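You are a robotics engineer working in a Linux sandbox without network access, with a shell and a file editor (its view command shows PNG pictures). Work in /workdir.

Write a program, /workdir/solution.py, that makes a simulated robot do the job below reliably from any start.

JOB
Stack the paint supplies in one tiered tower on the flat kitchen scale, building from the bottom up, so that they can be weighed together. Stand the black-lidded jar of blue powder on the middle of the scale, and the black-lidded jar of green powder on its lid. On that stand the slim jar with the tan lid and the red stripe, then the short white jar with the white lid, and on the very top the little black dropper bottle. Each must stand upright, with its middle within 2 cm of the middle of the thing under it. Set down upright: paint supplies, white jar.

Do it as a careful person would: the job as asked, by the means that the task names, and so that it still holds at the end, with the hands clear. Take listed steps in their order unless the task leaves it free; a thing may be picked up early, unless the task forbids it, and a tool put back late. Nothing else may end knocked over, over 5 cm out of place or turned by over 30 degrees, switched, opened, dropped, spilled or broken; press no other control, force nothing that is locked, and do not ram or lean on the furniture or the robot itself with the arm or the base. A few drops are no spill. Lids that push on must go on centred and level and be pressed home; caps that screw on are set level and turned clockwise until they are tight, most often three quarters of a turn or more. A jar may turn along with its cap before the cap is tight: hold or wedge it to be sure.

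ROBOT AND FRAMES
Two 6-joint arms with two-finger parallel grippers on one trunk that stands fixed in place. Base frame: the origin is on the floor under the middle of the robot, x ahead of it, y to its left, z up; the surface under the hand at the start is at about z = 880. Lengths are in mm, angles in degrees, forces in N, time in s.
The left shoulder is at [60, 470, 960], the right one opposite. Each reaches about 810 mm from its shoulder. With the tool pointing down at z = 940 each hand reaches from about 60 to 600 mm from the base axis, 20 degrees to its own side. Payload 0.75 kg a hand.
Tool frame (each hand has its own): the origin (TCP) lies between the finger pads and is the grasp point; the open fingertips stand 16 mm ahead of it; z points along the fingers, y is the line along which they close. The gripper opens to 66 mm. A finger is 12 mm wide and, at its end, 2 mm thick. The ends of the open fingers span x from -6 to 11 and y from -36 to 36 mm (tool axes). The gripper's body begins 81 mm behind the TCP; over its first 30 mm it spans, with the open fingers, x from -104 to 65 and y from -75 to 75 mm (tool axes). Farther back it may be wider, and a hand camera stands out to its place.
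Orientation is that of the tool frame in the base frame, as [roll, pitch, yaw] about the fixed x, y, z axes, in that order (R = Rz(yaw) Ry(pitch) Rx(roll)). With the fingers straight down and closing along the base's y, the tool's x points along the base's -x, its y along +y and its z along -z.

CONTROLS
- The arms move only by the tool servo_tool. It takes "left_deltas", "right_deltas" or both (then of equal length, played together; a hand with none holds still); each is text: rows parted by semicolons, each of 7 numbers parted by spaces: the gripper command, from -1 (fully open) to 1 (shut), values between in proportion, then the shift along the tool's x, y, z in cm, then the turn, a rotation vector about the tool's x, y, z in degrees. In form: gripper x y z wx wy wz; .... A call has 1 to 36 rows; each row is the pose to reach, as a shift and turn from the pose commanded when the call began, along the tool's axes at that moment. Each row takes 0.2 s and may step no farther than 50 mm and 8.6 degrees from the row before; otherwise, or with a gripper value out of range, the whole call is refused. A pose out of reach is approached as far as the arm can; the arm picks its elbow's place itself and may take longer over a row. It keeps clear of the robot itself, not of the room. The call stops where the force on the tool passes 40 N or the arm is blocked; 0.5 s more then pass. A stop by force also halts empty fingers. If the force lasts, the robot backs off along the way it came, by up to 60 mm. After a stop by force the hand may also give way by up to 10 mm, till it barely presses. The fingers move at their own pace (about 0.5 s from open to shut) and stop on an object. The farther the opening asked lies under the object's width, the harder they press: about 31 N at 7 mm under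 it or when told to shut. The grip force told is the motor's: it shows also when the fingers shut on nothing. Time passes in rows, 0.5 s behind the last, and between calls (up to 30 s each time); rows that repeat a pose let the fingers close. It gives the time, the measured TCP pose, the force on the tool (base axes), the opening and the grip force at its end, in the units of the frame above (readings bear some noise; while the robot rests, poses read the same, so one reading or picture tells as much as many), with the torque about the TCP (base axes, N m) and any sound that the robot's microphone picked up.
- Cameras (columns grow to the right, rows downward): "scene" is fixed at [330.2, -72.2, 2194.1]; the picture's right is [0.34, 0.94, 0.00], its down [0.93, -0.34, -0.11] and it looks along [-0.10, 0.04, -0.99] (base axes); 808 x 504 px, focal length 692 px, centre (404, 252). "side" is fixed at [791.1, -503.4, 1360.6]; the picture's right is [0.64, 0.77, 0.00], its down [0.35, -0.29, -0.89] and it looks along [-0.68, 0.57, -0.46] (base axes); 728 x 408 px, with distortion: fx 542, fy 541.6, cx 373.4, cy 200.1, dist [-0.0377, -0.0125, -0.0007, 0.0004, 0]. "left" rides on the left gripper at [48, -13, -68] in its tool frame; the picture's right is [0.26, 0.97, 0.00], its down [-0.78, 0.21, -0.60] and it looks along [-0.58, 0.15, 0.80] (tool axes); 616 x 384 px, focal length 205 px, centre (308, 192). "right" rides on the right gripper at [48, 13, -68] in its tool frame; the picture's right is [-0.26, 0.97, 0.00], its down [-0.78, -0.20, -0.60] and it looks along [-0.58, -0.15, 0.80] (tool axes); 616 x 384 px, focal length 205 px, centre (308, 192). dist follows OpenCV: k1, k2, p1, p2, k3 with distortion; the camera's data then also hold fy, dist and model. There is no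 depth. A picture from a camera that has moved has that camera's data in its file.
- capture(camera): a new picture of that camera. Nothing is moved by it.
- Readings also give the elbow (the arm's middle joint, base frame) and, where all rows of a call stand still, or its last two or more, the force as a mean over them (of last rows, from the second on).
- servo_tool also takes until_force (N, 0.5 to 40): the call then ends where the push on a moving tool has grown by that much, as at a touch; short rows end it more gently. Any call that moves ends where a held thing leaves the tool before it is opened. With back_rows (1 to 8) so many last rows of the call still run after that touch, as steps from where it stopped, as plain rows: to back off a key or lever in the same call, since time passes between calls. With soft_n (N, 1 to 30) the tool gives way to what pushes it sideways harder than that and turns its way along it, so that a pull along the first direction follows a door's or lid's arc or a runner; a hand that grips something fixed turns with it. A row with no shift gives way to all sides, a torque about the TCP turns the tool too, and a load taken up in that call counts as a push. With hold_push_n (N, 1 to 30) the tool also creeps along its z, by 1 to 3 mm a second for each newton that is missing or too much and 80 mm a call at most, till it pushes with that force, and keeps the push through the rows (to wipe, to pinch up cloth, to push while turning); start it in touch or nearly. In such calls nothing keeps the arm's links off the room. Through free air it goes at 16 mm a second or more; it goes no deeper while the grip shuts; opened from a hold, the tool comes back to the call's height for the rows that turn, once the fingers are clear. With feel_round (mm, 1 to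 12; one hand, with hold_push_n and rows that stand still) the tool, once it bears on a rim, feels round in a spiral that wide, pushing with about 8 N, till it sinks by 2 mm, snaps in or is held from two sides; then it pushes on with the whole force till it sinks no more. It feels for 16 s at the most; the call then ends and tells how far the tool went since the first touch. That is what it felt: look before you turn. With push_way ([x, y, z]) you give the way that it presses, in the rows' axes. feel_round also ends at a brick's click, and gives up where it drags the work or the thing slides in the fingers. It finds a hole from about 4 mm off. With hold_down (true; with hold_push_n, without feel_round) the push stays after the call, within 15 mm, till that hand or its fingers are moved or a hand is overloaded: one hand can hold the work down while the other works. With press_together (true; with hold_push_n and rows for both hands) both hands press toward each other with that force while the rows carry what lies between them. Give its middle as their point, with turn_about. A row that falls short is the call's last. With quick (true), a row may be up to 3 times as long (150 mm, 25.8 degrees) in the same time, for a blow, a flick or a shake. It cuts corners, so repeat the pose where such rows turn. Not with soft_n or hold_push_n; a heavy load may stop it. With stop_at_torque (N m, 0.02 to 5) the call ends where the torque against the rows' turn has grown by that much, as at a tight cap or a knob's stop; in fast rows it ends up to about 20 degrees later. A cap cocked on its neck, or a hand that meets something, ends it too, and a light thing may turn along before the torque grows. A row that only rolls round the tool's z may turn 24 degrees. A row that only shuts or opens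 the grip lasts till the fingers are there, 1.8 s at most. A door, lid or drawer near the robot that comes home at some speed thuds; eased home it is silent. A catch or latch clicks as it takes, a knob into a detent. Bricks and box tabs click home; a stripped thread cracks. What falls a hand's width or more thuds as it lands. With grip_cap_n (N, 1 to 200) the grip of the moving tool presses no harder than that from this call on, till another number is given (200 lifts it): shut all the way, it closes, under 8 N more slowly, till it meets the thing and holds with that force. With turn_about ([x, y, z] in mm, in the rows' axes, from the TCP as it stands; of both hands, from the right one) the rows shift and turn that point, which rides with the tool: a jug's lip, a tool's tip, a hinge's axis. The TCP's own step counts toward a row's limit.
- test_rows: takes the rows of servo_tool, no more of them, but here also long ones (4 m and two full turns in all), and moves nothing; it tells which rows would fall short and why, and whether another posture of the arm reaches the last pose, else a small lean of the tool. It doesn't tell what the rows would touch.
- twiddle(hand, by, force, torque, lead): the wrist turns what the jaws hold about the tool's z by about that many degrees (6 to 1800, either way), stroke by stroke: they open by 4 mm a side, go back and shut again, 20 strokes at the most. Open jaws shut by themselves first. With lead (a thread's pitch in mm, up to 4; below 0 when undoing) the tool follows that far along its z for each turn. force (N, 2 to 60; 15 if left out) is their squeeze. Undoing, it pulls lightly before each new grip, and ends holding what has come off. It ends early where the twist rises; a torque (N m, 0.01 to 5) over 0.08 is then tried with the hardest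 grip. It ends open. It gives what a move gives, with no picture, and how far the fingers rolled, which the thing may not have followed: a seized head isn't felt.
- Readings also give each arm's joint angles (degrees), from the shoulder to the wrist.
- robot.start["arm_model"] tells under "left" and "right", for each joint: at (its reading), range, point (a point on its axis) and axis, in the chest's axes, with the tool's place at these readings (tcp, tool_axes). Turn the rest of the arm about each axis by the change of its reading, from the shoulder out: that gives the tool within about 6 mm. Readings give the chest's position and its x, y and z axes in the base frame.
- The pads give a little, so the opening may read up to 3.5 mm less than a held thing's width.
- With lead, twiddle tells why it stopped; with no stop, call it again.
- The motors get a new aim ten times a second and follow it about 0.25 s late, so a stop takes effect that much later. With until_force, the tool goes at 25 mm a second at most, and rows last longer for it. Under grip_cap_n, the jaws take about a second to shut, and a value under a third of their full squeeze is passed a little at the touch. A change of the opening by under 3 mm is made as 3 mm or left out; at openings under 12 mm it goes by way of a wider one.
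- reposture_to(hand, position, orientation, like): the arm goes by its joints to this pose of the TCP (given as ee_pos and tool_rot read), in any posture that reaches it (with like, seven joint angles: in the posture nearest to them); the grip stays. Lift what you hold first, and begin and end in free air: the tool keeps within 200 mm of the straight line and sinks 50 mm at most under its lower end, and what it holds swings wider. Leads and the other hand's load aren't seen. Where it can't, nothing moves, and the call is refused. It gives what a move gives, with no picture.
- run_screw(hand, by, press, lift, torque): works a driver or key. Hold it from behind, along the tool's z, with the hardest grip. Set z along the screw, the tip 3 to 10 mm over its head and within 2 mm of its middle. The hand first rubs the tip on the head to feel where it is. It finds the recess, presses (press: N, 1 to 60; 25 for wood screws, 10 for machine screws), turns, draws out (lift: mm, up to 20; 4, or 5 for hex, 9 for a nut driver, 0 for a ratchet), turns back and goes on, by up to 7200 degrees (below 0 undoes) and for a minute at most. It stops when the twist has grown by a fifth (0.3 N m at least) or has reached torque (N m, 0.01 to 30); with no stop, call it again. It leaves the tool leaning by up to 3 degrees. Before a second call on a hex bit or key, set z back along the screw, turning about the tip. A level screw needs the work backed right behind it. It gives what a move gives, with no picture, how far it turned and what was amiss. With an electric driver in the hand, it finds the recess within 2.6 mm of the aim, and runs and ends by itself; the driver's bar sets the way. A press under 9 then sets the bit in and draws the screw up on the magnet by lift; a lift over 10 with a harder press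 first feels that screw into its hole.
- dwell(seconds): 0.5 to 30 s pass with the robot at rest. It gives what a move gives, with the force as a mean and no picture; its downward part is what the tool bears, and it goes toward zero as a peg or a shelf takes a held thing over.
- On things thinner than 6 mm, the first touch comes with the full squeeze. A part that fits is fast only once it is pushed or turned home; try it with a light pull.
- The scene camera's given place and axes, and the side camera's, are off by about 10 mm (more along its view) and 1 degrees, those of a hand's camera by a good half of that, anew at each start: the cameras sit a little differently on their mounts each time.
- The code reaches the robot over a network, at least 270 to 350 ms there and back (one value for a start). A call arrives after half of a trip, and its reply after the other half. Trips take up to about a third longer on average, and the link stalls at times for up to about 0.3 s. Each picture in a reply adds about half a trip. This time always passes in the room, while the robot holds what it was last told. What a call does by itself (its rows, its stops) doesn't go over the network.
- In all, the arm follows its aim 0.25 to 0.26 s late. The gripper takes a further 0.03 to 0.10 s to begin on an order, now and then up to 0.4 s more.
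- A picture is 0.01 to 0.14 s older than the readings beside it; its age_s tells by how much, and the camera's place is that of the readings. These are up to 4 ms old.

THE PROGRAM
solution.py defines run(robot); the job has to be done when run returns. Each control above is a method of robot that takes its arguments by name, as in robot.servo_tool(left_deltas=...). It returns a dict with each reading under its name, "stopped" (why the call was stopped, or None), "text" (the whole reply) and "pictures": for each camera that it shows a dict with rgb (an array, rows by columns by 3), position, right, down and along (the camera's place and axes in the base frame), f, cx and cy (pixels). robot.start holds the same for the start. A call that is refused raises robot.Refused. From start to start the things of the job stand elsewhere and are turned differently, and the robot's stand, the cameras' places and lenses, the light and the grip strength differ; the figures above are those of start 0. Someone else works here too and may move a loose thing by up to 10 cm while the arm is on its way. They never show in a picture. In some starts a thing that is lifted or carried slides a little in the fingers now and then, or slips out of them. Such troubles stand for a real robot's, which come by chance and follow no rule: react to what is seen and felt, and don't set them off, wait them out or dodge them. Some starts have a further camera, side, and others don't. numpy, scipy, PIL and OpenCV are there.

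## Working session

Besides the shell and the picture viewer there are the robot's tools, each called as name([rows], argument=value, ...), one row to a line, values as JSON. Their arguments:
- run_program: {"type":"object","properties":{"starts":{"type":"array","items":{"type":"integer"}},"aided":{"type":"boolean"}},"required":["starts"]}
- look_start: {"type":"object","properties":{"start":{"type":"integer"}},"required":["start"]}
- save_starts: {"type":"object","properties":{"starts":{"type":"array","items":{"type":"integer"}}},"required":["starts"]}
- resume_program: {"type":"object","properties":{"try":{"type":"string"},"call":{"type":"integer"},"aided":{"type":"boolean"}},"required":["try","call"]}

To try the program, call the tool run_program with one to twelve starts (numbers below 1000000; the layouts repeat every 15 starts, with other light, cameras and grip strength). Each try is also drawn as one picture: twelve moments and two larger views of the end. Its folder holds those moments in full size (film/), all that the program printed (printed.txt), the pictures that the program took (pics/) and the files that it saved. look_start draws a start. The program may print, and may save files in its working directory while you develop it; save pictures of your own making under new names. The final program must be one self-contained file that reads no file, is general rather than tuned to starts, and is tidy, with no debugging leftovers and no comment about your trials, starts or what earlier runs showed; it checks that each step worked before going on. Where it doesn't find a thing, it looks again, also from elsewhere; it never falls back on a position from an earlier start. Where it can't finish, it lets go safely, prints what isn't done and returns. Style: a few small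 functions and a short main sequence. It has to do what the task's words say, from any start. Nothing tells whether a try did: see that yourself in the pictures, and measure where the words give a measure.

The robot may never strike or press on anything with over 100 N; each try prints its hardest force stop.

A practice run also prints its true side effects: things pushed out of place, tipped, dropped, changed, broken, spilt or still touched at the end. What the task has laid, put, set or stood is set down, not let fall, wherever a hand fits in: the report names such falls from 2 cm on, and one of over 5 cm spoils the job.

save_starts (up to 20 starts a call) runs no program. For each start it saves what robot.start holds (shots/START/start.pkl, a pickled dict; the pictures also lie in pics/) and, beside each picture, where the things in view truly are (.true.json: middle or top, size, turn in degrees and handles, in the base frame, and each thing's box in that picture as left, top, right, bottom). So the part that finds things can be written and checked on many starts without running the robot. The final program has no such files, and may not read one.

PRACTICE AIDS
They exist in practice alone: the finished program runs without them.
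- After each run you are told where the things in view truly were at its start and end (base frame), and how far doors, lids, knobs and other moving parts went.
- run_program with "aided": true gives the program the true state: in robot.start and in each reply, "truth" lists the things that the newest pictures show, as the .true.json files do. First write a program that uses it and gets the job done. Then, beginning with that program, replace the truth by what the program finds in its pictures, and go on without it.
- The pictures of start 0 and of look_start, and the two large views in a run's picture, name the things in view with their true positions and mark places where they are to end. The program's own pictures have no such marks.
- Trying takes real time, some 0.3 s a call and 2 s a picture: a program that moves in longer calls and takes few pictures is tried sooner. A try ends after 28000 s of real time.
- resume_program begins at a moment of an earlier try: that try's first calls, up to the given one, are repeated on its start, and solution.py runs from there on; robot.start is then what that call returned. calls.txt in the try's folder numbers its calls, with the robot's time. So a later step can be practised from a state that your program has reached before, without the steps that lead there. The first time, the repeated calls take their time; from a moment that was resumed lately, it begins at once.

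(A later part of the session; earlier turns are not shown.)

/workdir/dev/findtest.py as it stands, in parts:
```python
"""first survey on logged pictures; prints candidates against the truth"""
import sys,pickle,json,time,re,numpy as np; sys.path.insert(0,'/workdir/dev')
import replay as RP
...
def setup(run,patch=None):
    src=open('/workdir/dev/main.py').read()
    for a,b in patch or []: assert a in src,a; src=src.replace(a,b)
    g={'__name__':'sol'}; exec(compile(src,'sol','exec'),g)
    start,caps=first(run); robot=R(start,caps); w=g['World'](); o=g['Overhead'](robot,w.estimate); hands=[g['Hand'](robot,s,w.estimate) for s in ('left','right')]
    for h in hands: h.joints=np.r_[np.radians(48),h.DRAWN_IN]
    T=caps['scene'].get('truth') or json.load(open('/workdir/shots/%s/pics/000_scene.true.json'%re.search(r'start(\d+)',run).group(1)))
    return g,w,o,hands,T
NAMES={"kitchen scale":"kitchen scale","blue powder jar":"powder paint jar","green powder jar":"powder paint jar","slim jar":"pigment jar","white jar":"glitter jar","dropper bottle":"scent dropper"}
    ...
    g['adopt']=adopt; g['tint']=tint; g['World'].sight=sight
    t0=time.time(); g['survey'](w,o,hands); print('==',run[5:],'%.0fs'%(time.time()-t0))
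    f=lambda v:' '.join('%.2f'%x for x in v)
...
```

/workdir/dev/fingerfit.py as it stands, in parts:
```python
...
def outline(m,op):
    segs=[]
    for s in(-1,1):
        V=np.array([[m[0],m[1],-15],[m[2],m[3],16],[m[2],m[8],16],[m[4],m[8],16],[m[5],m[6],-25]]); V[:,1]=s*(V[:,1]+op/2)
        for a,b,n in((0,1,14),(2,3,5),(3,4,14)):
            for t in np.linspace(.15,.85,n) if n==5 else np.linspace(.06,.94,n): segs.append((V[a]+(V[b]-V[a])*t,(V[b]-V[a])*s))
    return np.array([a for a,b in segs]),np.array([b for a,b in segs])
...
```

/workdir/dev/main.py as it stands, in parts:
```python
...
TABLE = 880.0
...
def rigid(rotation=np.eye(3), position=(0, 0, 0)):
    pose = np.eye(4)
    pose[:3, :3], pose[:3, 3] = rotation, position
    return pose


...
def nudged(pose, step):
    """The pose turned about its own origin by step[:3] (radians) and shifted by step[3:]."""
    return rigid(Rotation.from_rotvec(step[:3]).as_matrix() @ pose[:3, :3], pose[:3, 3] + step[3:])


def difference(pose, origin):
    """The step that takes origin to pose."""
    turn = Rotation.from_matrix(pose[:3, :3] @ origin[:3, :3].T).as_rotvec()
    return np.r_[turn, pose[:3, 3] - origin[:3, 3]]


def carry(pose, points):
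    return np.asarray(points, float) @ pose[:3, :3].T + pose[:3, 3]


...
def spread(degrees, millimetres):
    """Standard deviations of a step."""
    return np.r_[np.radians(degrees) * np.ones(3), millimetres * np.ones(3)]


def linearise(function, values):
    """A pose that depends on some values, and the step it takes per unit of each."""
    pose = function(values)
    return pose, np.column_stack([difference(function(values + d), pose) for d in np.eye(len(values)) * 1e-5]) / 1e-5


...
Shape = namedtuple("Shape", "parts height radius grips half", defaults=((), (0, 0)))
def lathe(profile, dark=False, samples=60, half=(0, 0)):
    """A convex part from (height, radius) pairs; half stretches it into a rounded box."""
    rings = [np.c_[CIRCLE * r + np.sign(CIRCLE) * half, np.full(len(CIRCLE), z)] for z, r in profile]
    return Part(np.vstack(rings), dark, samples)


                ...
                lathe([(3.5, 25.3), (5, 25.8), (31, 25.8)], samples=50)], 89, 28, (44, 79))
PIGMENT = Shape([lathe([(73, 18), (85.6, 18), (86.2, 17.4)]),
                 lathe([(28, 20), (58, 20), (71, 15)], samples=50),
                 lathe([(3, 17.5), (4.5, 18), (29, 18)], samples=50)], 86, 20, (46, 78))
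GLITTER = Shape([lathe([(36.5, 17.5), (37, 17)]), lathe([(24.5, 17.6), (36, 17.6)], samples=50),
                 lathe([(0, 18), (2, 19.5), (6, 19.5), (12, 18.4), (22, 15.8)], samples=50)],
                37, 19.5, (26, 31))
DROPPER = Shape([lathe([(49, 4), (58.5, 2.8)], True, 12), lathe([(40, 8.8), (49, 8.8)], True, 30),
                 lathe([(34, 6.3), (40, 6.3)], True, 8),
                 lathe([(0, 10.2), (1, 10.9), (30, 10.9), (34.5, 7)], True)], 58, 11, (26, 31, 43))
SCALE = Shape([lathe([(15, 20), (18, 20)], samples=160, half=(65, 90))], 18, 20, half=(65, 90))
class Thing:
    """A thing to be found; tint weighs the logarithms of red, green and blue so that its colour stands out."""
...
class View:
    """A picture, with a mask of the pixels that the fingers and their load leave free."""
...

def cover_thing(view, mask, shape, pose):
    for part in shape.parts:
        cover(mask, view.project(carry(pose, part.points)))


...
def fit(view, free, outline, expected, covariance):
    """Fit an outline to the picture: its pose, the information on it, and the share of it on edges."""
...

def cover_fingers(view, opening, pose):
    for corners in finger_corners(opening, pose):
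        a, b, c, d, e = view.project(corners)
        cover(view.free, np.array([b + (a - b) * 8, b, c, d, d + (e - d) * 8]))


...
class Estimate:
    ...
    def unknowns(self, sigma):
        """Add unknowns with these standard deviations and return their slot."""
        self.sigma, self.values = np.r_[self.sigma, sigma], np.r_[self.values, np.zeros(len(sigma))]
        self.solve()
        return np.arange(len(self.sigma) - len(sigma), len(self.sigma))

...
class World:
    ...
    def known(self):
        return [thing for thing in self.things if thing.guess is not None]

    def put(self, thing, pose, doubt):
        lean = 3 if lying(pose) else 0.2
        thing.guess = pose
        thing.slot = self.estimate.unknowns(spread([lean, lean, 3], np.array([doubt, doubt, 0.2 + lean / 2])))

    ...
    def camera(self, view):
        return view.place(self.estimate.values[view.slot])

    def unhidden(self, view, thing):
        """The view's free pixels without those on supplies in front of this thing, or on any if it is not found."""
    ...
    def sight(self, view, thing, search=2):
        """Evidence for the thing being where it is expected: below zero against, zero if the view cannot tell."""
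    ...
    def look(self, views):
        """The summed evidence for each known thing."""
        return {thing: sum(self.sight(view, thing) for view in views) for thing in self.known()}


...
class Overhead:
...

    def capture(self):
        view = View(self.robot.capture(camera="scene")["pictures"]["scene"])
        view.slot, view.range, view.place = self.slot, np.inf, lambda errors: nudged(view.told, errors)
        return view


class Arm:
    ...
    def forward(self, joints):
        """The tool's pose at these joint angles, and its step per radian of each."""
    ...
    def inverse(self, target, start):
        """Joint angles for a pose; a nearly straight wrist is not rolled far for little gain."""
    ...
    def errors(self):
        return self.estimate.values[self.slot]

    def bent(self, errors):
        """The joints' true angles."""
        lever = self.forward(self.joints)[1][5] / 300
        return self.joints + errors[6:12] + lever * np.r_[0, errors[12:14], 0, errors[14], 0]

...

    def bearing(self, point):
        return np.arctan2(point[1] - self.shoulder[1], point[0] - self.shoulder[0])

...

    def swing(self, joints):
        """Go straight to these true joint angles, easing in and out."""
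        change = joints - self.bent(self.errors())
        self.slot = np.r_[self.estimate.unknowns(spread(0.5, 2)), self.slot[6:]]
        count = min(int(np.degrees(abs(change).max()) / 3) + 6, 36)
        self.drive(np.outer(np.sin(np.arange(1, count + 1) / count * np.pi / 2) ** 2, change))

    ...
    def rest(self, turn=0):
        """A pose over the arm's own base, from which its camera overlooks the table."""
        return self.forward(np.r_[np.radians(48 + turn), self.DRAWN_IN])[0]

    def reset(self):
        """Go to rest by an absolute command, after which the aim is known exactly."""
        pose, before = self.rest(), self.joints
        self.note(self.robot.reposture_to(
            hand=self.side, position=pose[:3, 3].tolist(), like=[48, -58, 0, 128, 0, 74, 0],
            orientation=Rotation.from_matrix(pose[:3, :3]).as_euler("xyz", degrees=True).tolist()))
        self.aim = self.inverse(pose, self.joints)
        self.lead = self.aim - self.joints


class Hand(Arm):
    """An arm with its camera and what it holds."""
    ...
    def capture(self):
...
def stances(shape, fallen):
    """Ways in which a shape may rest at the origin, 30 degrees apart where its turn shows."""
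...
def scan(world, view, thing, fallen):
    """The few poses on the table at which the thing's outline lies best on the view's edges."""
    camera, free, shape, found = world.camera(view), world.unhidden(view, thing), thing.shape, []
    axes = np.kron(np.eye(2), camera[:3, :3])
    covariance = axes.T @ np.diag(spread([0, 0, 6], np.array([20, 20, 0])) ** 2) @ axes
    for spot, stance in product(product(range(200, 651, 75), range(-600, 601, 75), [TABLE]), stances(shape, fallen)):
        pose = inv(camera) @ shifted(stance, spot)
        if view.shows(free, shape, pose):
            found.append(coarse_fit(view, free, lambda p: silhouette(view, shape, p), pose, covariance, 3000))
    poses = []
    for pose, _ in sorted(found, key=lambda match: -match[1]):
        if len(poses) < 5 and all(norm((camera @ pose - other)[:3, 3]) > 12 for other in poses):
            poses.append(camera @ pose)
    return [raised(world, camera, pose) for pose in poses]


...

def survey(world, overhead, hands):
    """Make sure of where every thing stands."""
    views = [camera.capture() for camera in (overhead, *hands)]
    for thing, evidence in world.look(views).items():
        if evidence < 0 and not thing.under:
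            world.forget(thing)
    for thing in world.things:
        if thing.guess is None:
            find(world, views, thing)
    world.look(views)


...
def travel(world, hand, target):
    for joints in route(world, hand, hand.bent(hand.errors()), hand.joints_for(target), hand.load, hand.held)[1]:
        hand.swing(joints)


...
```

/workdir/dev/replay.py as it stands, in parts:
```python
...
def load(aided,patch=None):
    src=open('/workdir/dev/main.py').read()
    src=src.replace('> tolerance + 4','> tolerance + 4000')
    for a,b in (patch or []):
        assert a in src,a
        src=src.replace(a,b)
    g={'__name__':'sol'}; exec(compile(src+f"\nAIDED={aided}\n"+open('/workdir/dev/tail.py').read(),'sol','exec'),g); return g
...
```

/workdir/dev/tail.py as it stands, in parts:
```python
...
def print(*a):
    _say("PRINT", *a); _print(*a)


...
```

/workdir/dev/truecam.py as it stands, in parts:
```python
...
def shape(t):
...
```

View /workdir/dev/m1.png

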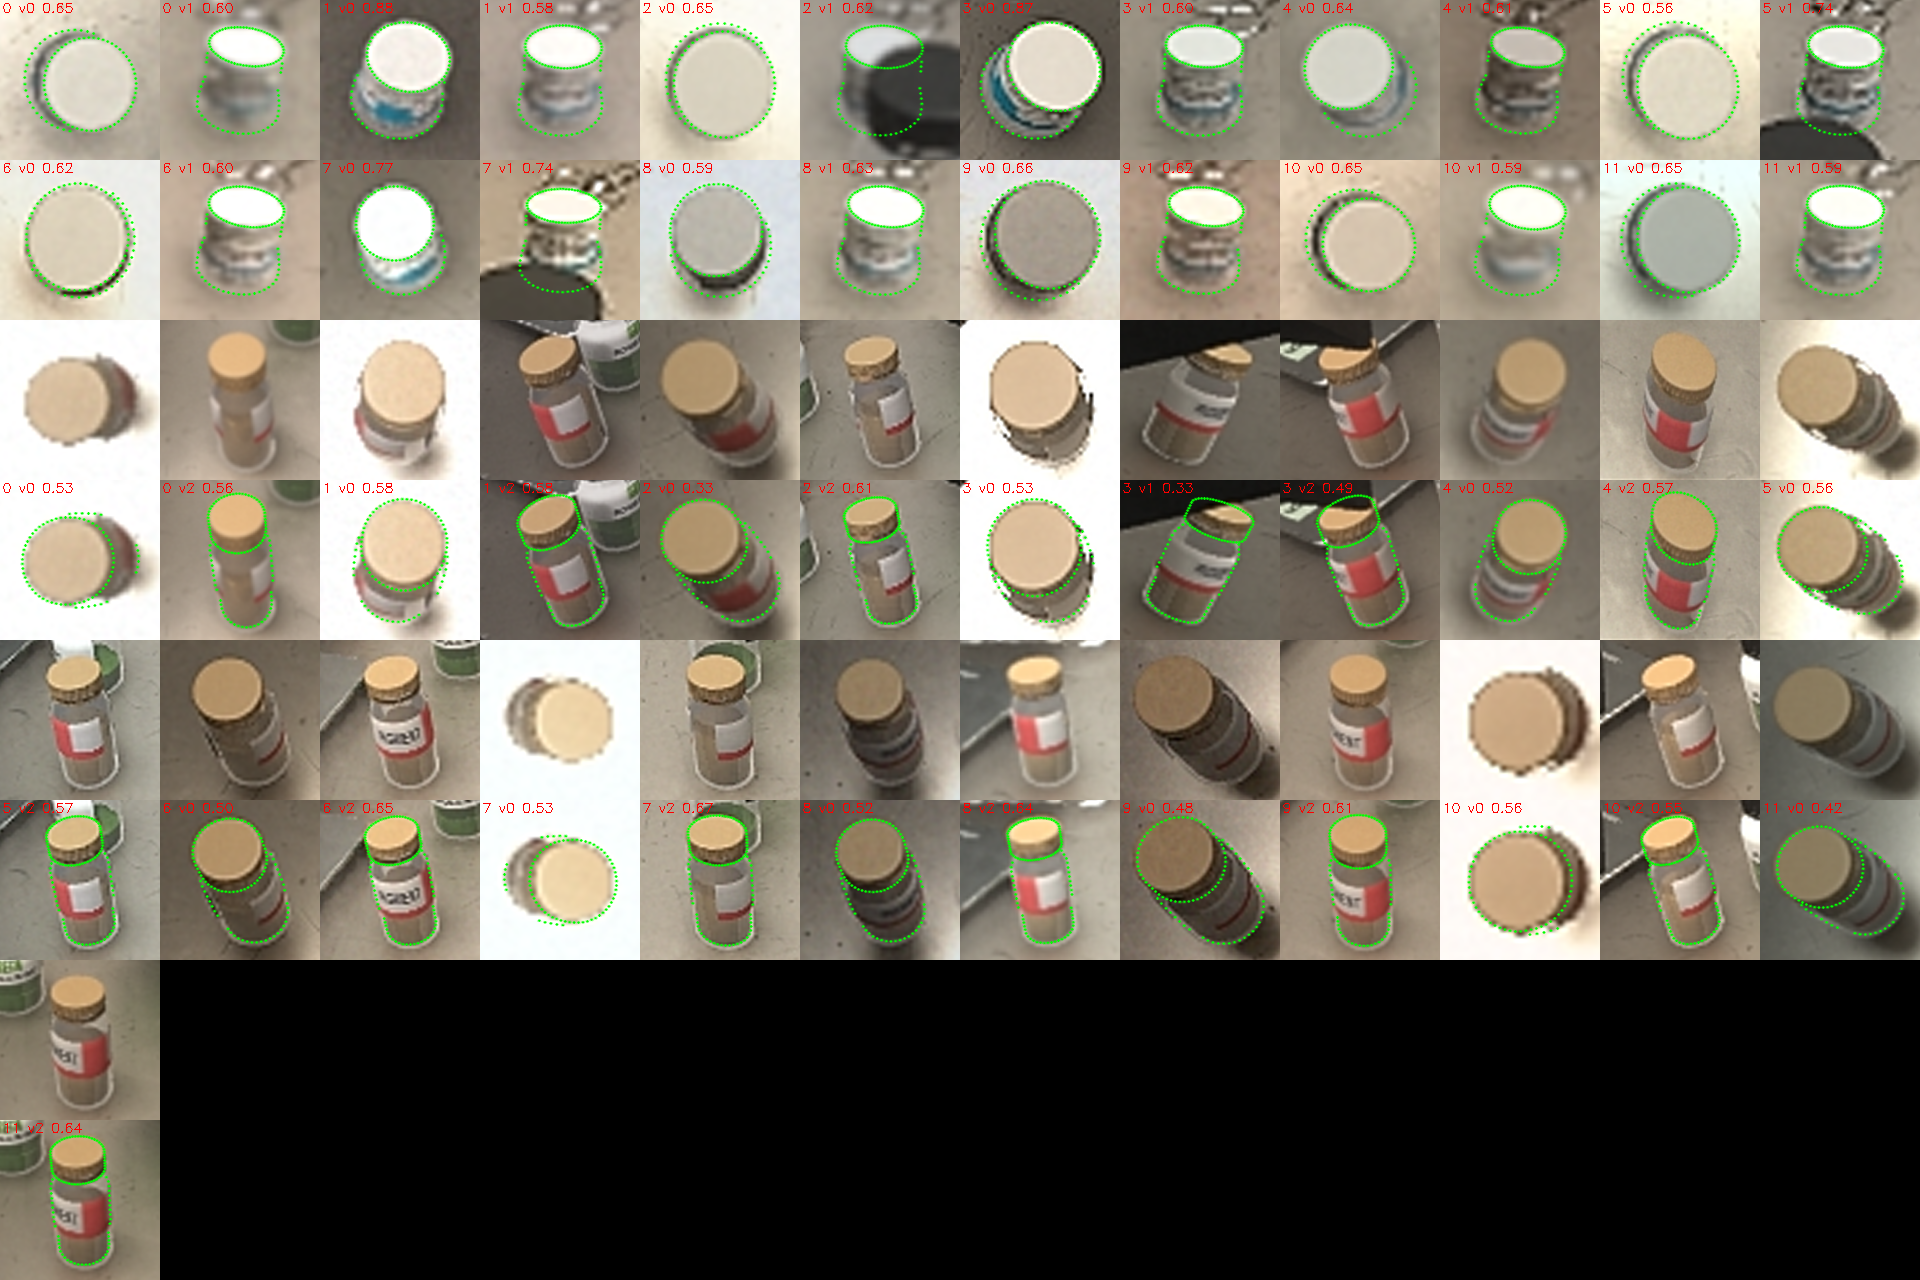

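```bash
cd /workdir && cat > dev/ed.py <<'E'
"""tiny editing helpers for dev/main.py"""
P='/workdir/dev/main.py'
class Ed:
    def __init__(e,p=P): e.p=p; e.s=open(p).read()
    def rep(e,a,b):
        assert e.s.count(a)==1,(e.s.count(a),a); e.s=e.s.replace(a,b)
    def swap(e,a,b,new):
        i=e.s.index(a); j=e.s.index(b,i) if b else len(e.s); e.s=e.s[:i]+new+e.s[j:]
    def save(e): open(e.p,'w').write(e.s)
E
python - <<'E'
import sys; sys.path.insert(0,'dev'); from ed import Ed
e=Ed()
e.rep('''PIGMENT = Shape([lathe([(73, 18), (85.6, 18), (86.2, 17.4)]),
''','''PIGMENT = Shape([lathe([(85.6, 17.9), (86.2, 17.4)]), lathe([(73, 18), (85, 18)], samples=50),
''')
e.swap("    def bent(self","    def bearing(",'''    def bent(self, errors, joints):
        """The true angles of joints that read like this."""
        lever = self.forward(joints)[1][5] / 300
        return joints + errors[6:12] + lever * np.r_[0, errors[12:14], 0, errors[14], 0]

    def tool(self, errors, joints):
        return self.forward(self.bent(errors, joints))[0] @ nudged(np.eye(4), errors[:6])

    def angles(self):
        return self.bent(self.errors(), self.joints)

    def pose(self):
        """The tool's true pose."""
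        return self.tool(self.errors(), self.joints)

''')
e.s=e.s.replace("self.bent(self.errors())","self.angles()").replace("hand.bent(hand.errors())","hand.angles()")
e.rep('''        self.slot = np.r_[self.estimate.unknowns(spread(0.5, 2)), self.slot[6:]]
        count''','''        self.renew_offset()
        count''')
e.rep('''    def swing(self''','''    def renew_offset(self):
        """In another posture the tool is off in another way."""
        self.slot = np.r_[self.estimate.unknowns(spread(0.5, 2)), self.slot[6:]]

    def swing(self''')
e.rep('''        pose, before = self.rest(), self.joints
''','''        pose = self.rest()
        self.renew_offset()
''')
e.swap("    def capture(self):\n        view = View(self.robot.capture(camera=self.side)","        cover_fingers(view",'''    def capture(self, reply=None):
        view = View((reply or self.robot.capture(camera=self.side))["pictures"][self.side])
        joints = self.joints = self.inverse(view.told @ self.told_mount, self.joints)
        view.slot, view.range, view.place = self.slot, 650, lambda errors: self.tool(errors, joints) @ inv(self.mount)
''')
e.rep('''    for spot, stance in product(product(range(200, 651, 75), range(-600, 601, 75), [TABLE]), stances(shape, fallen)):
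''','''    wide = 225 if shape is SCALE else 600  # Both hands have to reach the scale.
    for spot, stance in product(product(range(200, 651, 75), range(-wide, wide + 1, 75), [TABLE]), stances(shape, fallen)):
''')
e.rep('''def survey(world, overhead, hands):
    """Make sure of where every thing stands."""
    views = [camera.capture() for camera in (overhead, *hands)]
''','''def survey(world, overhead, hands, earlier=()):
    """Make sure of where every thing stands."""
    views = [camera.capture() for camera in (overhead, *hands)] + list(earlier)
''')
e.save()
e=Ed('dev/findtest.py')
e.rep("    for h in hands: h.joints=np.r_[np.radians(48),h.DRAWN_IN]\n","    g['EARLY']=[h.capture(start) for h in hands]\n    for h in hands: h.joints=np.r_[np.radians(48),h.DRAWN_IN]; h.renew_offset()\n")
e.rep("g['survey'](w,o,hands)","g['survey'](w,o,hands,g['EARLY'][:int(os.environ.get('EARLY',2))])"); e.rep("import sys,","import os,sys,"); e.save()
E
cat > dev/coltest.py <<'E'
import sys,pickle,numpy as np,cv2; sys.path.insert(0,'/workdir/dev')
import findtest as F
out=[]
for run in sys.argv[2:]:
    g,w,o,hands,T=F.setup(run); views=[c.capture() for c in (o,*hands)]+g['EARLY']
    for th in w.things:
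        c=[t for t in T if t['name']==F.NAMES[th.name]]
        if c:
            t=max(c,key=lambda t:t['centre'][1]*(1 if 'blue' in th.name else -1)); w.put(th,g['upright']((*t['centre'][:2],880),np.radians(t['yaw'])),1)
    w.look(views); w.look(views)
    for th in w.known():
        for i,v in enumerate(views):
            e=w.sight(v,th)
            if e:
                m=np.ones_like(v.free); g['cover_thing'](v,m,th.shape,np.linalg.inv(w.camera(v))@w.pose(th))
                out.append(dict(run=run,name=th.name,v=i,e=e,px=v.smooth[w.unhidden(v,th)>m],med=np.median(v.rgb,(0,1))))
pickle.dump(out,open(sys.argv[1],'wb'))
E
export OMP_NUM_THREADS=1 OPENBLAS_NUM_THREADS=1; (python dev/coltest.py /tmp/c1.pkl runs/006_start{0,1,2,3,4,5} runs/012_start14 & python dev/coltest.py /tmp/c2.pkl runs/006_start{6,7,8,9,10,11}; wait) 2>&1 | tail -5; cat > /tmp/c.py <<'E'
import pickle,numpy as np
R=pickle.load(open('/tmp/c1.pkl','rb'))+pickle.load(open('/tmp/c2.pkl','rb')); runs=sorted({r['run'] for r in R})
for n in ('blue','green','kitchen','slim','white','dropper'):
    print(n,*[f"| v{v} n{len(E)} "+' '.join('%.2f'%x for x in np.percentile(E,[0,20,50])) for v in range(5) for E in [[r['e'] for r in R if r['name'].startswith(n) and r['v']==v]] if E])
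for lab,t in (('B-G',(0,-1,1)),('B-RG',(-.5,-.5,1)),('G-B',(0,1,-1)),('G-RB',(-.5,1,-.5)),('G-.3R-.7B',(-.3,1,-.7)),('R-B',(1,0,-1))):
  for P in (93,98):
    s=f'{lab:10} P{P}'
    for n in ('blue','green','slim','white'):
        V=[max([np.percentile(np.log((r['px']+10)/(r['med']+10))@t,P) for r in R if r['run']==k and r['name'].startswith(n) and r['e']>0 and r['v']<3] or [0]) for k in runs]
        s+=f' | {n} '+' '.join('%.2f'%x for x in np.percentile(V,[0,15,50,100]))
    print(s)
E
python /tmp/c.py
```

```text
blue | v0 n13 0.31 0.32 0.35 | v1 n13 0.37 0.42 0.44 | v2 n1 0.29 0.29 0.29 | v3 n12 0.34 0.43 0.46 | v4 n1 0.44 0.44 0.44
green | v0 n13 0.29 0.36 0.39 | v2 n13 0.30 0.33 0.41 | v3 n7 0.36 0.36 0.39 | v4 n10 0.23 0.34 0.47
kitchen | v0 n13 -0.05 0.15 0.24 | v1 n13 0.21 0.25 0.27 | v2 n12 0.11 0.23 0.28 | v3 n13 0.17 0.32 0.38 | v4 n8 0.24 0.28 0.36
slim | v0 n13 0.30 0.36 0.38 | v1 n1 0.19 0.19 0.19 | v2 n13 0.32 0.37 0.40 | v3 n3 0.24 0.27 0.32 | v4 n10 0.33 0.38 0.41
white | v0 n13 0.20 0.31 0.35 | v1 n13 0.29 0.30 0.31 | v3 n13 0.41 0.45 0.47 | v4 n3 0.55 0.55 0.56
dropper | v0 n13 0.13 0.21 0.49 | v1 n11 0.34 0.37 0.43 | v3 n8 0.19 0.20 0.26 | v4 n3 0.30 0.30 0.30
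B-G        P93 | blue 0.19 0.23 0.31 0.43 | green 0.03 0.04 0.06 0.10 | slim 0.03 0.04 0.06 0.08 | white 0.02 0.02 0.05 0.09
B-G        P98 | blue 0.31 0.33 0.41 0.48 | green 0.05 0.06 0.07 0.13 | slim 0.04 0.05 0.07 0.09 | white 0.02 0.03 0.08 0.12
B-RG       P93 | blue 0.20 0.27 0.35 0.51 | green 0.05 0.07 0.08 0.12 | slim 0.01 0.03 0.06 0.12 | white 0.03 0.04 0.08 0.15
B-RG       P98 | blue 0.34 0.38 0.48 0.57 | green 0.07 0.08 0.10 0.18 | slim 0.04 0.06 0.07 0.12 | white 0.06 0.06 0.11 0.39
G-B        P93 | blue 0.05 0.05 0.06 0.08 | green 0.08 0.13 0.18 0.31 | slim 0.20 0.20 0.21 0.24 | white 0.05 0.05 0.06 0.10
G-B        P98 | blue 0.06 0.06 0.07 0.09 | green 0.13 0.21 0.24 0.39 | slim 0.21 0.21 0.24 0.28 | white 0.06 0.06 0.06 0.11
G-RB       P93 | blue 0.01 0.02 0.03 0.05 | green 0.07 0.13 0.18 0.27 | slim 0.03 0.04 0.06 0.07 | white 0.01 0.02 0.03 0.06
G-RB       P98 | blue 0.01 0.02 0.03 0.05 | green 0.15 0.20 0.22 0.34 | slim 0.04 0.05 0.06 0.15 | white 0.01 0.03 0.03 0.21
G-.3R-.7B  P93 | blue 0.02 0.03 0.04 0.04 | green 0.07 0.12 0.18 0.29 | slim 0.10 0.10 0.12 0.13 | white 0.03 0.03 0.03 0.06
G-.3R-.7B  P98 | blue 0.03 0.04 0.04 0.05 | green 0.14 0.20 0.22 0.36 | slim 0.11 0.12 0.13 0.19 | white 0.03 0.03 0.04 0.09
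R-B        P93 | blue 0.08 0.08 0.09 0.12 | green 0.03 0.06 0.08 0.15 | slim 0.30 0.35 0.38 0.60 | white 0.08 0.08 0.10 0.15
R-B        P98 | blue 0.09 0.10 0.11 0.13 | green 0.06 0.09 0.13 0.19 | slim 0.33 0.45 0.58 0.70 | white 0.08 0.09 0.11 0.16
```

```bash
cd /workdir && cat > /tmp/c.py <<'E'
import pickle,numpy as np
R=pickle.load(open('/tmp/c1.pkl','rb'))+pickle.load(open('/tmp/c2.pkl','rb')); runs=sorted({r['run'] for r in R})
for lab,t in (('B-G',(0,-1,1)),('G-.3R-.7B',(-.3,1,-.7)),('G-RB',(-.5,1,-.5)),('R-B',(1,0,-1))):
  for vs in ((0,),(0,1,2),(0,1,2,3,4)):
    s=f'{lab:10} {len(vs)}'
    for n in ('blue','green','slim','white'):
        V=[np.mean([np.percentile(np.log((r['px']+10)/(r['med']+10))@t,[2,98]).sum() for r in R if r['run']==k and r['name'].startswith(n) and r['e']>0 and r['v'] in vs] or [0]) for k in runs]
        s+=f' | {n} '+' '.join('%5.2f'%x for x in np.percentile(V,[0,50,100]))
    print(s)
E
python /tmp/c.py
```

```text
B-G        1 | blue -0.01  0.13  0.28 | green -0.26 -0.17 -0.06 | slim -0.25 -0.21 -0.09 | white -0.07 -0.01  0.05
B-G        3 | blue  0.14  0.24  0.31 | green -0.30 -0.16 -0.08 | slim -0.22 -0.18 -0.13 | white -0.04 -0.02  0.03
B-G        5 | blue  0.16  0.26  0.34 | green -0.23 -0.15 -0.07 | slim -0.20 -0.16 -0.11 | white  0.02  0.04  0.10
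G-.3R-.7B  1 | blue -0.17 -0.08  0.03 | green  0.06  0.14  0.25 | slim  0.01  0.09  0.13 | white -0.01  0.03  0.11
G-.3R-.7B  3 | blue -0.18 -0.15 -0.08 | green  0.11  0.17  0.29 | slim -0.05 -0.01  0.10 | white  0.01  0.03  0.06
G-.3R-.7B  5 | blue -0.20 -0.15 -0.09 | green  0.10  0.18  0.24 | slim -0.09 -0.01  0.07 | white -0.02  0.01  0.03
G-RB       1 | blue -0.09 -0.05  0.04 | green  0.06  0.14  0.24 | slim -0.17  0.02  0.09 | white  0.00  0.04  0.22
G-RB       3 | blue -0.10 -0.08 -0.04 | green  0.12  0.17  0.28 | slim -0.21 -0.13  0.05 | white  0.00  0.03  0.12
G-RB       5 | blue -0.10 -0.06 -0.03 | green  0.12  0.18  0.25 | slim -0.24 -0.14 -0.01 | white  0.02  0.05  0.13
R-B        1 | blue -0.49 -0.17  0.01 | green -0.11  0.02  0.15 | slim -0.01  0.30  0.62 | white -0.58 -0.05  0.08
R-B        3 | blue -0.49 -0.32 -0.19 | green -0.09 -0.02  0.11 | slim  0.23  0.38  0.55 | white -0.26 -0.01  0.05
R-B        5 | blue -0.49 -0.37 -0.24 | green -0.12 -0.06  0.02 | slim  0.24  0.42  0.57 | white -0.40 -0.24 -0.11
```

```bash
cd /workdir && python - <<'E'
import sys; sys.path.insert(0,'dev'); from ed import Ed
e=Ed()
e.rep('''Thing("slim jar", PIGMENT, (1, 0, -1)), Thing("white jar", GLITTER, (0, 0.5, 0.5)),
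                         Thing("dropper bottle", DROPPER, (0, -0.5, 0))]''','''Thing("slim jar", PIGMENT, (0.5, 0, -0.5)), Thing("white jar", GLITTER),
                         Thing("dropper bottle", DROPPER)]''')
e.rep('''    """How strongly the thing's own colour shows within its outline."""''','''    """How much more the thing's own colour shows within its outline than the opposite one."""''')
e.rep("@ thing.tint, 93)","@ thing.tint, [2, 98]).sum()")
e.rep("max(colours) < 0.25","np.mean(colours) < 0.05")
e.rep('''FINGER = np.array([(13.8''','''def marks(view, shape, pose):
    """The edges that the picture shows on a thing, as an outline that moves with it."""
    outside, inward = np.ones_like(view.free), inv(pose)
    cover_thing(view, outside, shape, pose)
    rows, columns = np.nonzero(cv2.Canny(view.smooth.astype(np.uint8), 25, 50) * (view.free > outside))
    chosen = np.linspace(0, len(rows) - 1, min(len(rows), 200)).astype(int)
    pixels, rise = np.c_[columns, rows][chosen], view.edges[rows[chosen], columns[chosen], :2]
    eye, rays = inward[:3, 3], np.c_[(pixels - view.centre) / view.focal, np.ones(len(pixels))] @ pose[:3, :3]
    flat = (rays[:, :2] ** 2).sum(1)
    middle = -rays[:, :2] @ eye[:2] / flat
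    depth = middle - np.sqrt(np.maximum(middle ** 2 - (eye[:2] @ eye[:2] - shape.radius ** 2) / flat, 0))
    points, normals = eye + depth[:, None] * rays, rise / (norm(rise, axis=1, keepdims=True) + 1e-6)
    return lambda moved: (carry(moved, points), normals, np.ones(len(points), bool))


FINGER = np.array([(13.8''')
e.save()
E
cat > dev/marktest.py <<'E'
"""in-hand tracking on logged runs: reference = first picture after a grip"""
import sys,re,pickle,numpy as np,cv2; sys.path.insert(0,'/workdir/dev')
from numpy.linalg import inv
import replay as RP
np.set_printoptions(precision=1,suppress=True,linewidth=200)
for run in sys.argv[1:]:
    g=RP.load(False); globals().update({k:g[k] for k in 'View Hand World marks fit silhouette cover_fingers linearise nudged spread difference rigid upright Rotation'.split()})
    L=pickle.load(open(run+'/log.pkl','rb')); w=World(); robot=type('R',(),dict(start=L[0][2])); H={s:Hand(robot,s,w.estimate) for s in ('left','right')}; ref=None
    for l in open(run+'/trace.txt'):
        m=re.match(r'\[\d+\] PLAN (\w+).* height (\d+) tilt (\d+)',l)
        if m: shape=[t for t in w.supplies if t.name.startswith(m.group(1))][0].shape; held=inv(rigid(Rotation.from_euler('y',90+int(m.group(3)),degrees=True).as_matrix(),(0,0,int(m.group(2))))); ref=None; print(); print(run[9:],*m.groups(),end=': ')
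        m=re.match(r'\[(\d+)\] +hold .*open=([\d.]+)',l)
        if m:
            i=int(m.group(1)); side=L[i][1]['camera']; h=H[side]; v=View(L[i][2]['pictures'][side]); cover_fingers(v,float(m.group(2)),h.mount)
            if ref is None: ref=marks(v,shape,h.mount@held); h0=held; print('n',len(ref(held)[0]),end=' '); 
            expected,slope=linearise(lambda x:h.mount@nudged(np.eye(4),x)@held,np.zeros(6))
            p,_,s=fit(v,v.free,ref,expected,slope@np.diag(spread([.5,3,.5],np.array([3,.3,3]))**2)@slope.T)
            held=inv(h.mount)@p; d=difference(held@inv(h0),np.eye(4)); print('| %.2f %.1f %.1f %.1f°'%(s,d[3],d[5],np.degrees(d[1])),end=' ')
E
export OMP_NUM_THREADS=1 OPENBLAS_NUM_THREADS=1; python dev/marktest.py runs/012_start{1,2,14,7,9}
```

```text
Traceback (most recent call last):
  File "/workdir/dev/marktest.py", line 8, in <module>
    L=pickle.load(open(run+'/log.pkl','rb')); w=World(); robot=type('R',(),dict(start=L[0][2])); H={s:Hand(robot,s,w.estimate) for s in ('left','right')}; ref=None
                                                                                                      ~~~~^^^^^^^^^^^^^^^^^^^^
  File "sol", line 550, in __init__
  File "sol", line 998, in fit
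  File "sol", line 934, in _IDX
IndexError: list index out of range
```

```bash
cd /workdir && sed -i 's/g=RP.load(False);/g={}; exec(open("\/workdir\/dev\/main.py").read(),g);/' dev/marktest.py && export OMP_NUM_THREADS=1 OPENBLAS_NUM_THREADS=1; python dev/marktest.py runs/012_start{1,2,14,7,9}
```

```text
start1 blue 44 50: n 200 | 0.68 0.0 0.0 0.1° | 0.64 0.1 0.1 0.1° | 0.63 0.1 0.0 0.1° | 0.63 0.1 0.0 0.2° | 0.63 0.1 0.0 0.2° | 0.65 0.1 0.0 0.1° 
start1 green 79 55: n 200 | 0.64 -0.1 0.1 0.1° | 0.58 -0.0 0.1 0.1° | 0.58 0.0 0.3 0.2° | 0.62 0.1 0.3 0.2° | 0.65 0.1 0.2 0.2° | 0.66 0.1 0.1 0.2° 
start1 slim 46 45: n 200 | 0.66 0.0 0.0 0.4° | 0.50 0.1 -0.0 0.3° | 0.45 0.1 -0.0 0.2° | 0.44 0.1 -0.1 0.2° | 0.44 0.1 -0.1 0.2° | 0.42 0.2 -0.1 0.5° 
start1 white 26 40: n 200 | 0.65 0.0 -0.0 0.1° | 0.63 -0.0 0.3 0.4° | 0.60 0.2 -0.7 -0.6° | 0.58 0.2 -0.7 -0.6° | 0.59 0.2 -0.5 -0.6° | 0.60 0.3 -0.3 -0.0° 
start1 dropper 26 35: n 200 | 0.74 0.1 -0.2 0.2° | 0.67 0.0 -0.2 -0.4° | 0.61 0.2 -0.4 -1.1° | 0.60 0.1 -0.3 -1.4° | 0.63 0.1 -0.3 -1.3° | 0.61 0.2 -0.4 -1.2° 
start2 blue 44 45: n 200 | 0.67 -0.0 -0.1 -0.2° | 0.58 0.0 0.0 -0.1° | 0.60 0.0 -0.0 -0.1° | 0.57 0.0 -0.0 -0.0° | 0.57 0.0 -0.0 -0.0° | 0.58 -0.0 0.0 -0.1° 
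start2 green 79 50: n 200 | 0.65 0.0 -0.1 -0.1° | 0.59 0.0 -0.1 -0.1° | 0.61 0.0 -0.2 -0.2° | 0.56 0.2 -0.5 -0.4° | 0.58 0.1 -0.3 -0.2° | 0.58 0.1 -0.4 -0.4° 
start2 slim 46 40: n 200 | 0.65 0.1 -0.1 -0.1° | 0.56 0.1 -0.1 -0.1° | 0.53 0.0 -0.0 -0.1° | 0.52 0.1 -0.0 -0.0° | 0.54 0.1 0.0 -0.1° | 0.51 0.1 0.0 -0.0° 
start2 white 26 45: n 200 | 0.67 0.1 -0.3 -0.5° | 0.63 -0.1 -0.1 -0.5° | 0.64 0.1 0.0 -0.2° | 0.67 0.1 0.4 0.4° | 0.67 0.1 0.4 0.4° | 0.67 0.1 0.4 0.4° 
start2 dropper 26 35: n 200 | 0.73 -0.0 0.0 0.3° | 0.64 -0.3 0.1 -0.8° | 0.62 -0.1 -0.1 -1.4° | 0.60 -0.1 0.1 -0.9° | 0.62 -0.1 0.1 -0.9° | 0.63 0.1 -0.1 -1.0° 
start14 blue 44 50: n 200 | 0.67 -0.0 0.0 0.0° | 0.40 1.9 -0.7 -1.8° | 0.44 2.2 -0.6 -1.3° | 0.37 4.9 0.7 -3.7° | 0.38 4.9 0.1 -4.2° | 0.40 4.6 0.3 -3.5° 
start14 green 44 50: n 200 | 0.65 -0.0 0.0 0.0° | 0.53 -0.1 0.0 0.1° | 0.50 -0.0 -0.0 -0.0° | 0.49 0.0 -0.0 0.1° | 0.48 0.0 0.0 0.1° | 0.49 0.0 -0.0 0.1° 
start14 slim 46 50: n 200 | 0.67 -0.0 -0.0 0.0° | 0.52 -0.1 0.0 0.1° | 0.40 1.5 0.2 -1.0° | 0.40 1.5 0.3 -1.0° | 0.43 1.5 0.3 -1.0° | 0.41 1.6 0.3 -0.8° 
start14 white 31 30: n 200 | 0.64 -0.1 0.0 -0.2° | 0.55 -0.1 -0.6 -1.0° | 0.55 -0.0 -0.2 -0.2° | 0.54 -0.0 -0.3 -0.4° | 0.55 -0.1 -0.4 -0.4° | 0.51 -0.1 -0.3 -0.3° 
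start14 dropper 31 45: n 200 | 0.67 -0.0 0.1 0.2° | 0.58 -0.1 0.2 0.6° | 0.53 0.9 0.5 -0.5° | 0.54 1.1 0.3 -0.3° | 0.51 1.1 0.0 -0.6° | 0.51 1.2 0.0 -0.7° 
start14 dropper 26 40: n 200 | 0.66 0.1 -0.1 -0.0° | 0.57 0.0 -0.1 0.0° | 0.53 -0.1 -0.0 -1.5° | 0.52 -0.1 -0.1 -2.6° | 0.48 0.3 -0.4 -1.7° | 0.48 0.4 -0.4 -1.4° 
start7 blue 44 45: n 200 | 0.60 -0.0 -0.0 -0.1° | 0.51 0.0 -0.1 -0.1° | 0.49 0.0 -0.1 -0.1° | 0.50 0.1 -0.1 -0.1° | 0.49 0.1 -0.1 -0.1° | 0.50 0.1 -0.1 -0.1° 
start7 green 79 55: n 200 | 0.59 0.0 -0.1 -0.1° | 0.47 0.1 0.0 0.1° | 0.49 0.1 -0.1 -0.1° | 0.43 0.1 -0.2 -0.2° | 0.44 0.1 -0.1 -0.2° | 0.46 0.1 0.0 -0.2° 
start7 slim 46 45: n 200 | 0.59 0.0 -0.1 0.0° | 0.45 0.0 -0.1 0.0° | 0.42 0.1 -0.0 -0.0° | 0.40 0.2 -0.1 -0.1° | 0.40 0.1 -0.1 -0.0° | 0.37 0.3 -0.1 0.5° 
start7 white 26 35: n 200 | 0.64 -0.0 -0.1 -0.2° | 0.55 -0.1 -0.2 -0.6° | 0.54 0.1 -0.2 -0.3° | 0.54 0.2 -0.5 -0.8° | 0.55 0.2 -0.4 -0.6° | 0.52 0.2 -0.4 -0.5° 
start7 dropper 43 25: n 200 | 0.68 -0.0 -0.0 0.0° | 0.58 -0.0 -0.3 -0.7° | 0.54 0.2 -0.5 -1.1° 
start9 blue 44 50: n 200 | 0.64 -0.0 -0.0 -0.2° | 0.53 -0.0 0.0 -0.1° | 0.54 -0.0 -0.0 -0.2° | 0.53 -0.1 -0.1 -0.3° | 0.52 -0.0 -0.1 -0.2° | 0.54 0.1 -0.0 -0.1° 
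start9 green 44 55: n 200 | 0.66 0.0 -0.0 -0.0° | 0.54 0.0 -0.1 -0.1° | 0.50 0.0 -0.0 -0.1° | 0.47 0.0 -0.0 0.0° | 0.48 0.1 0.0 0.1° | 0.48 0.1 0.0 0.1° 
start9 slim 46 50: n 200 | 0.68 0.1 -0.0 -0.1° | 0.50 0.0 -0.0 -0.1° | 0.46 0.0 0.1 0.1° | 0.45 0.0 0.2 0.3° | 0.42 0.0 0.1 0.3° | 0.42 0.1 0.2 0.7° 
start9 white 26 35: n 200 | 0.63 0.0 0.3 0.7° | 0.49 0.0 0.0 0.2° | 0.52 0.2 -0.2 0.1° | 0.50 -0.0 -0.0 -0.0° | 0.51 0.1 -0.2 0.1° | 0.45 0.2 -0.3 0.0° 
start9 dropper 43 25: n 200 | 0.70 0.1 -0.2 -0.2° | 0.60 0.0 -0.1 -0.1° | 0.51 0.1 -0.1 0.1° | 0.50 0.1 -0.2 -0.3° | 0.50 0.0 -0.2 -0.5° | 0.50 0.1 -0.2 -0.2° 
```

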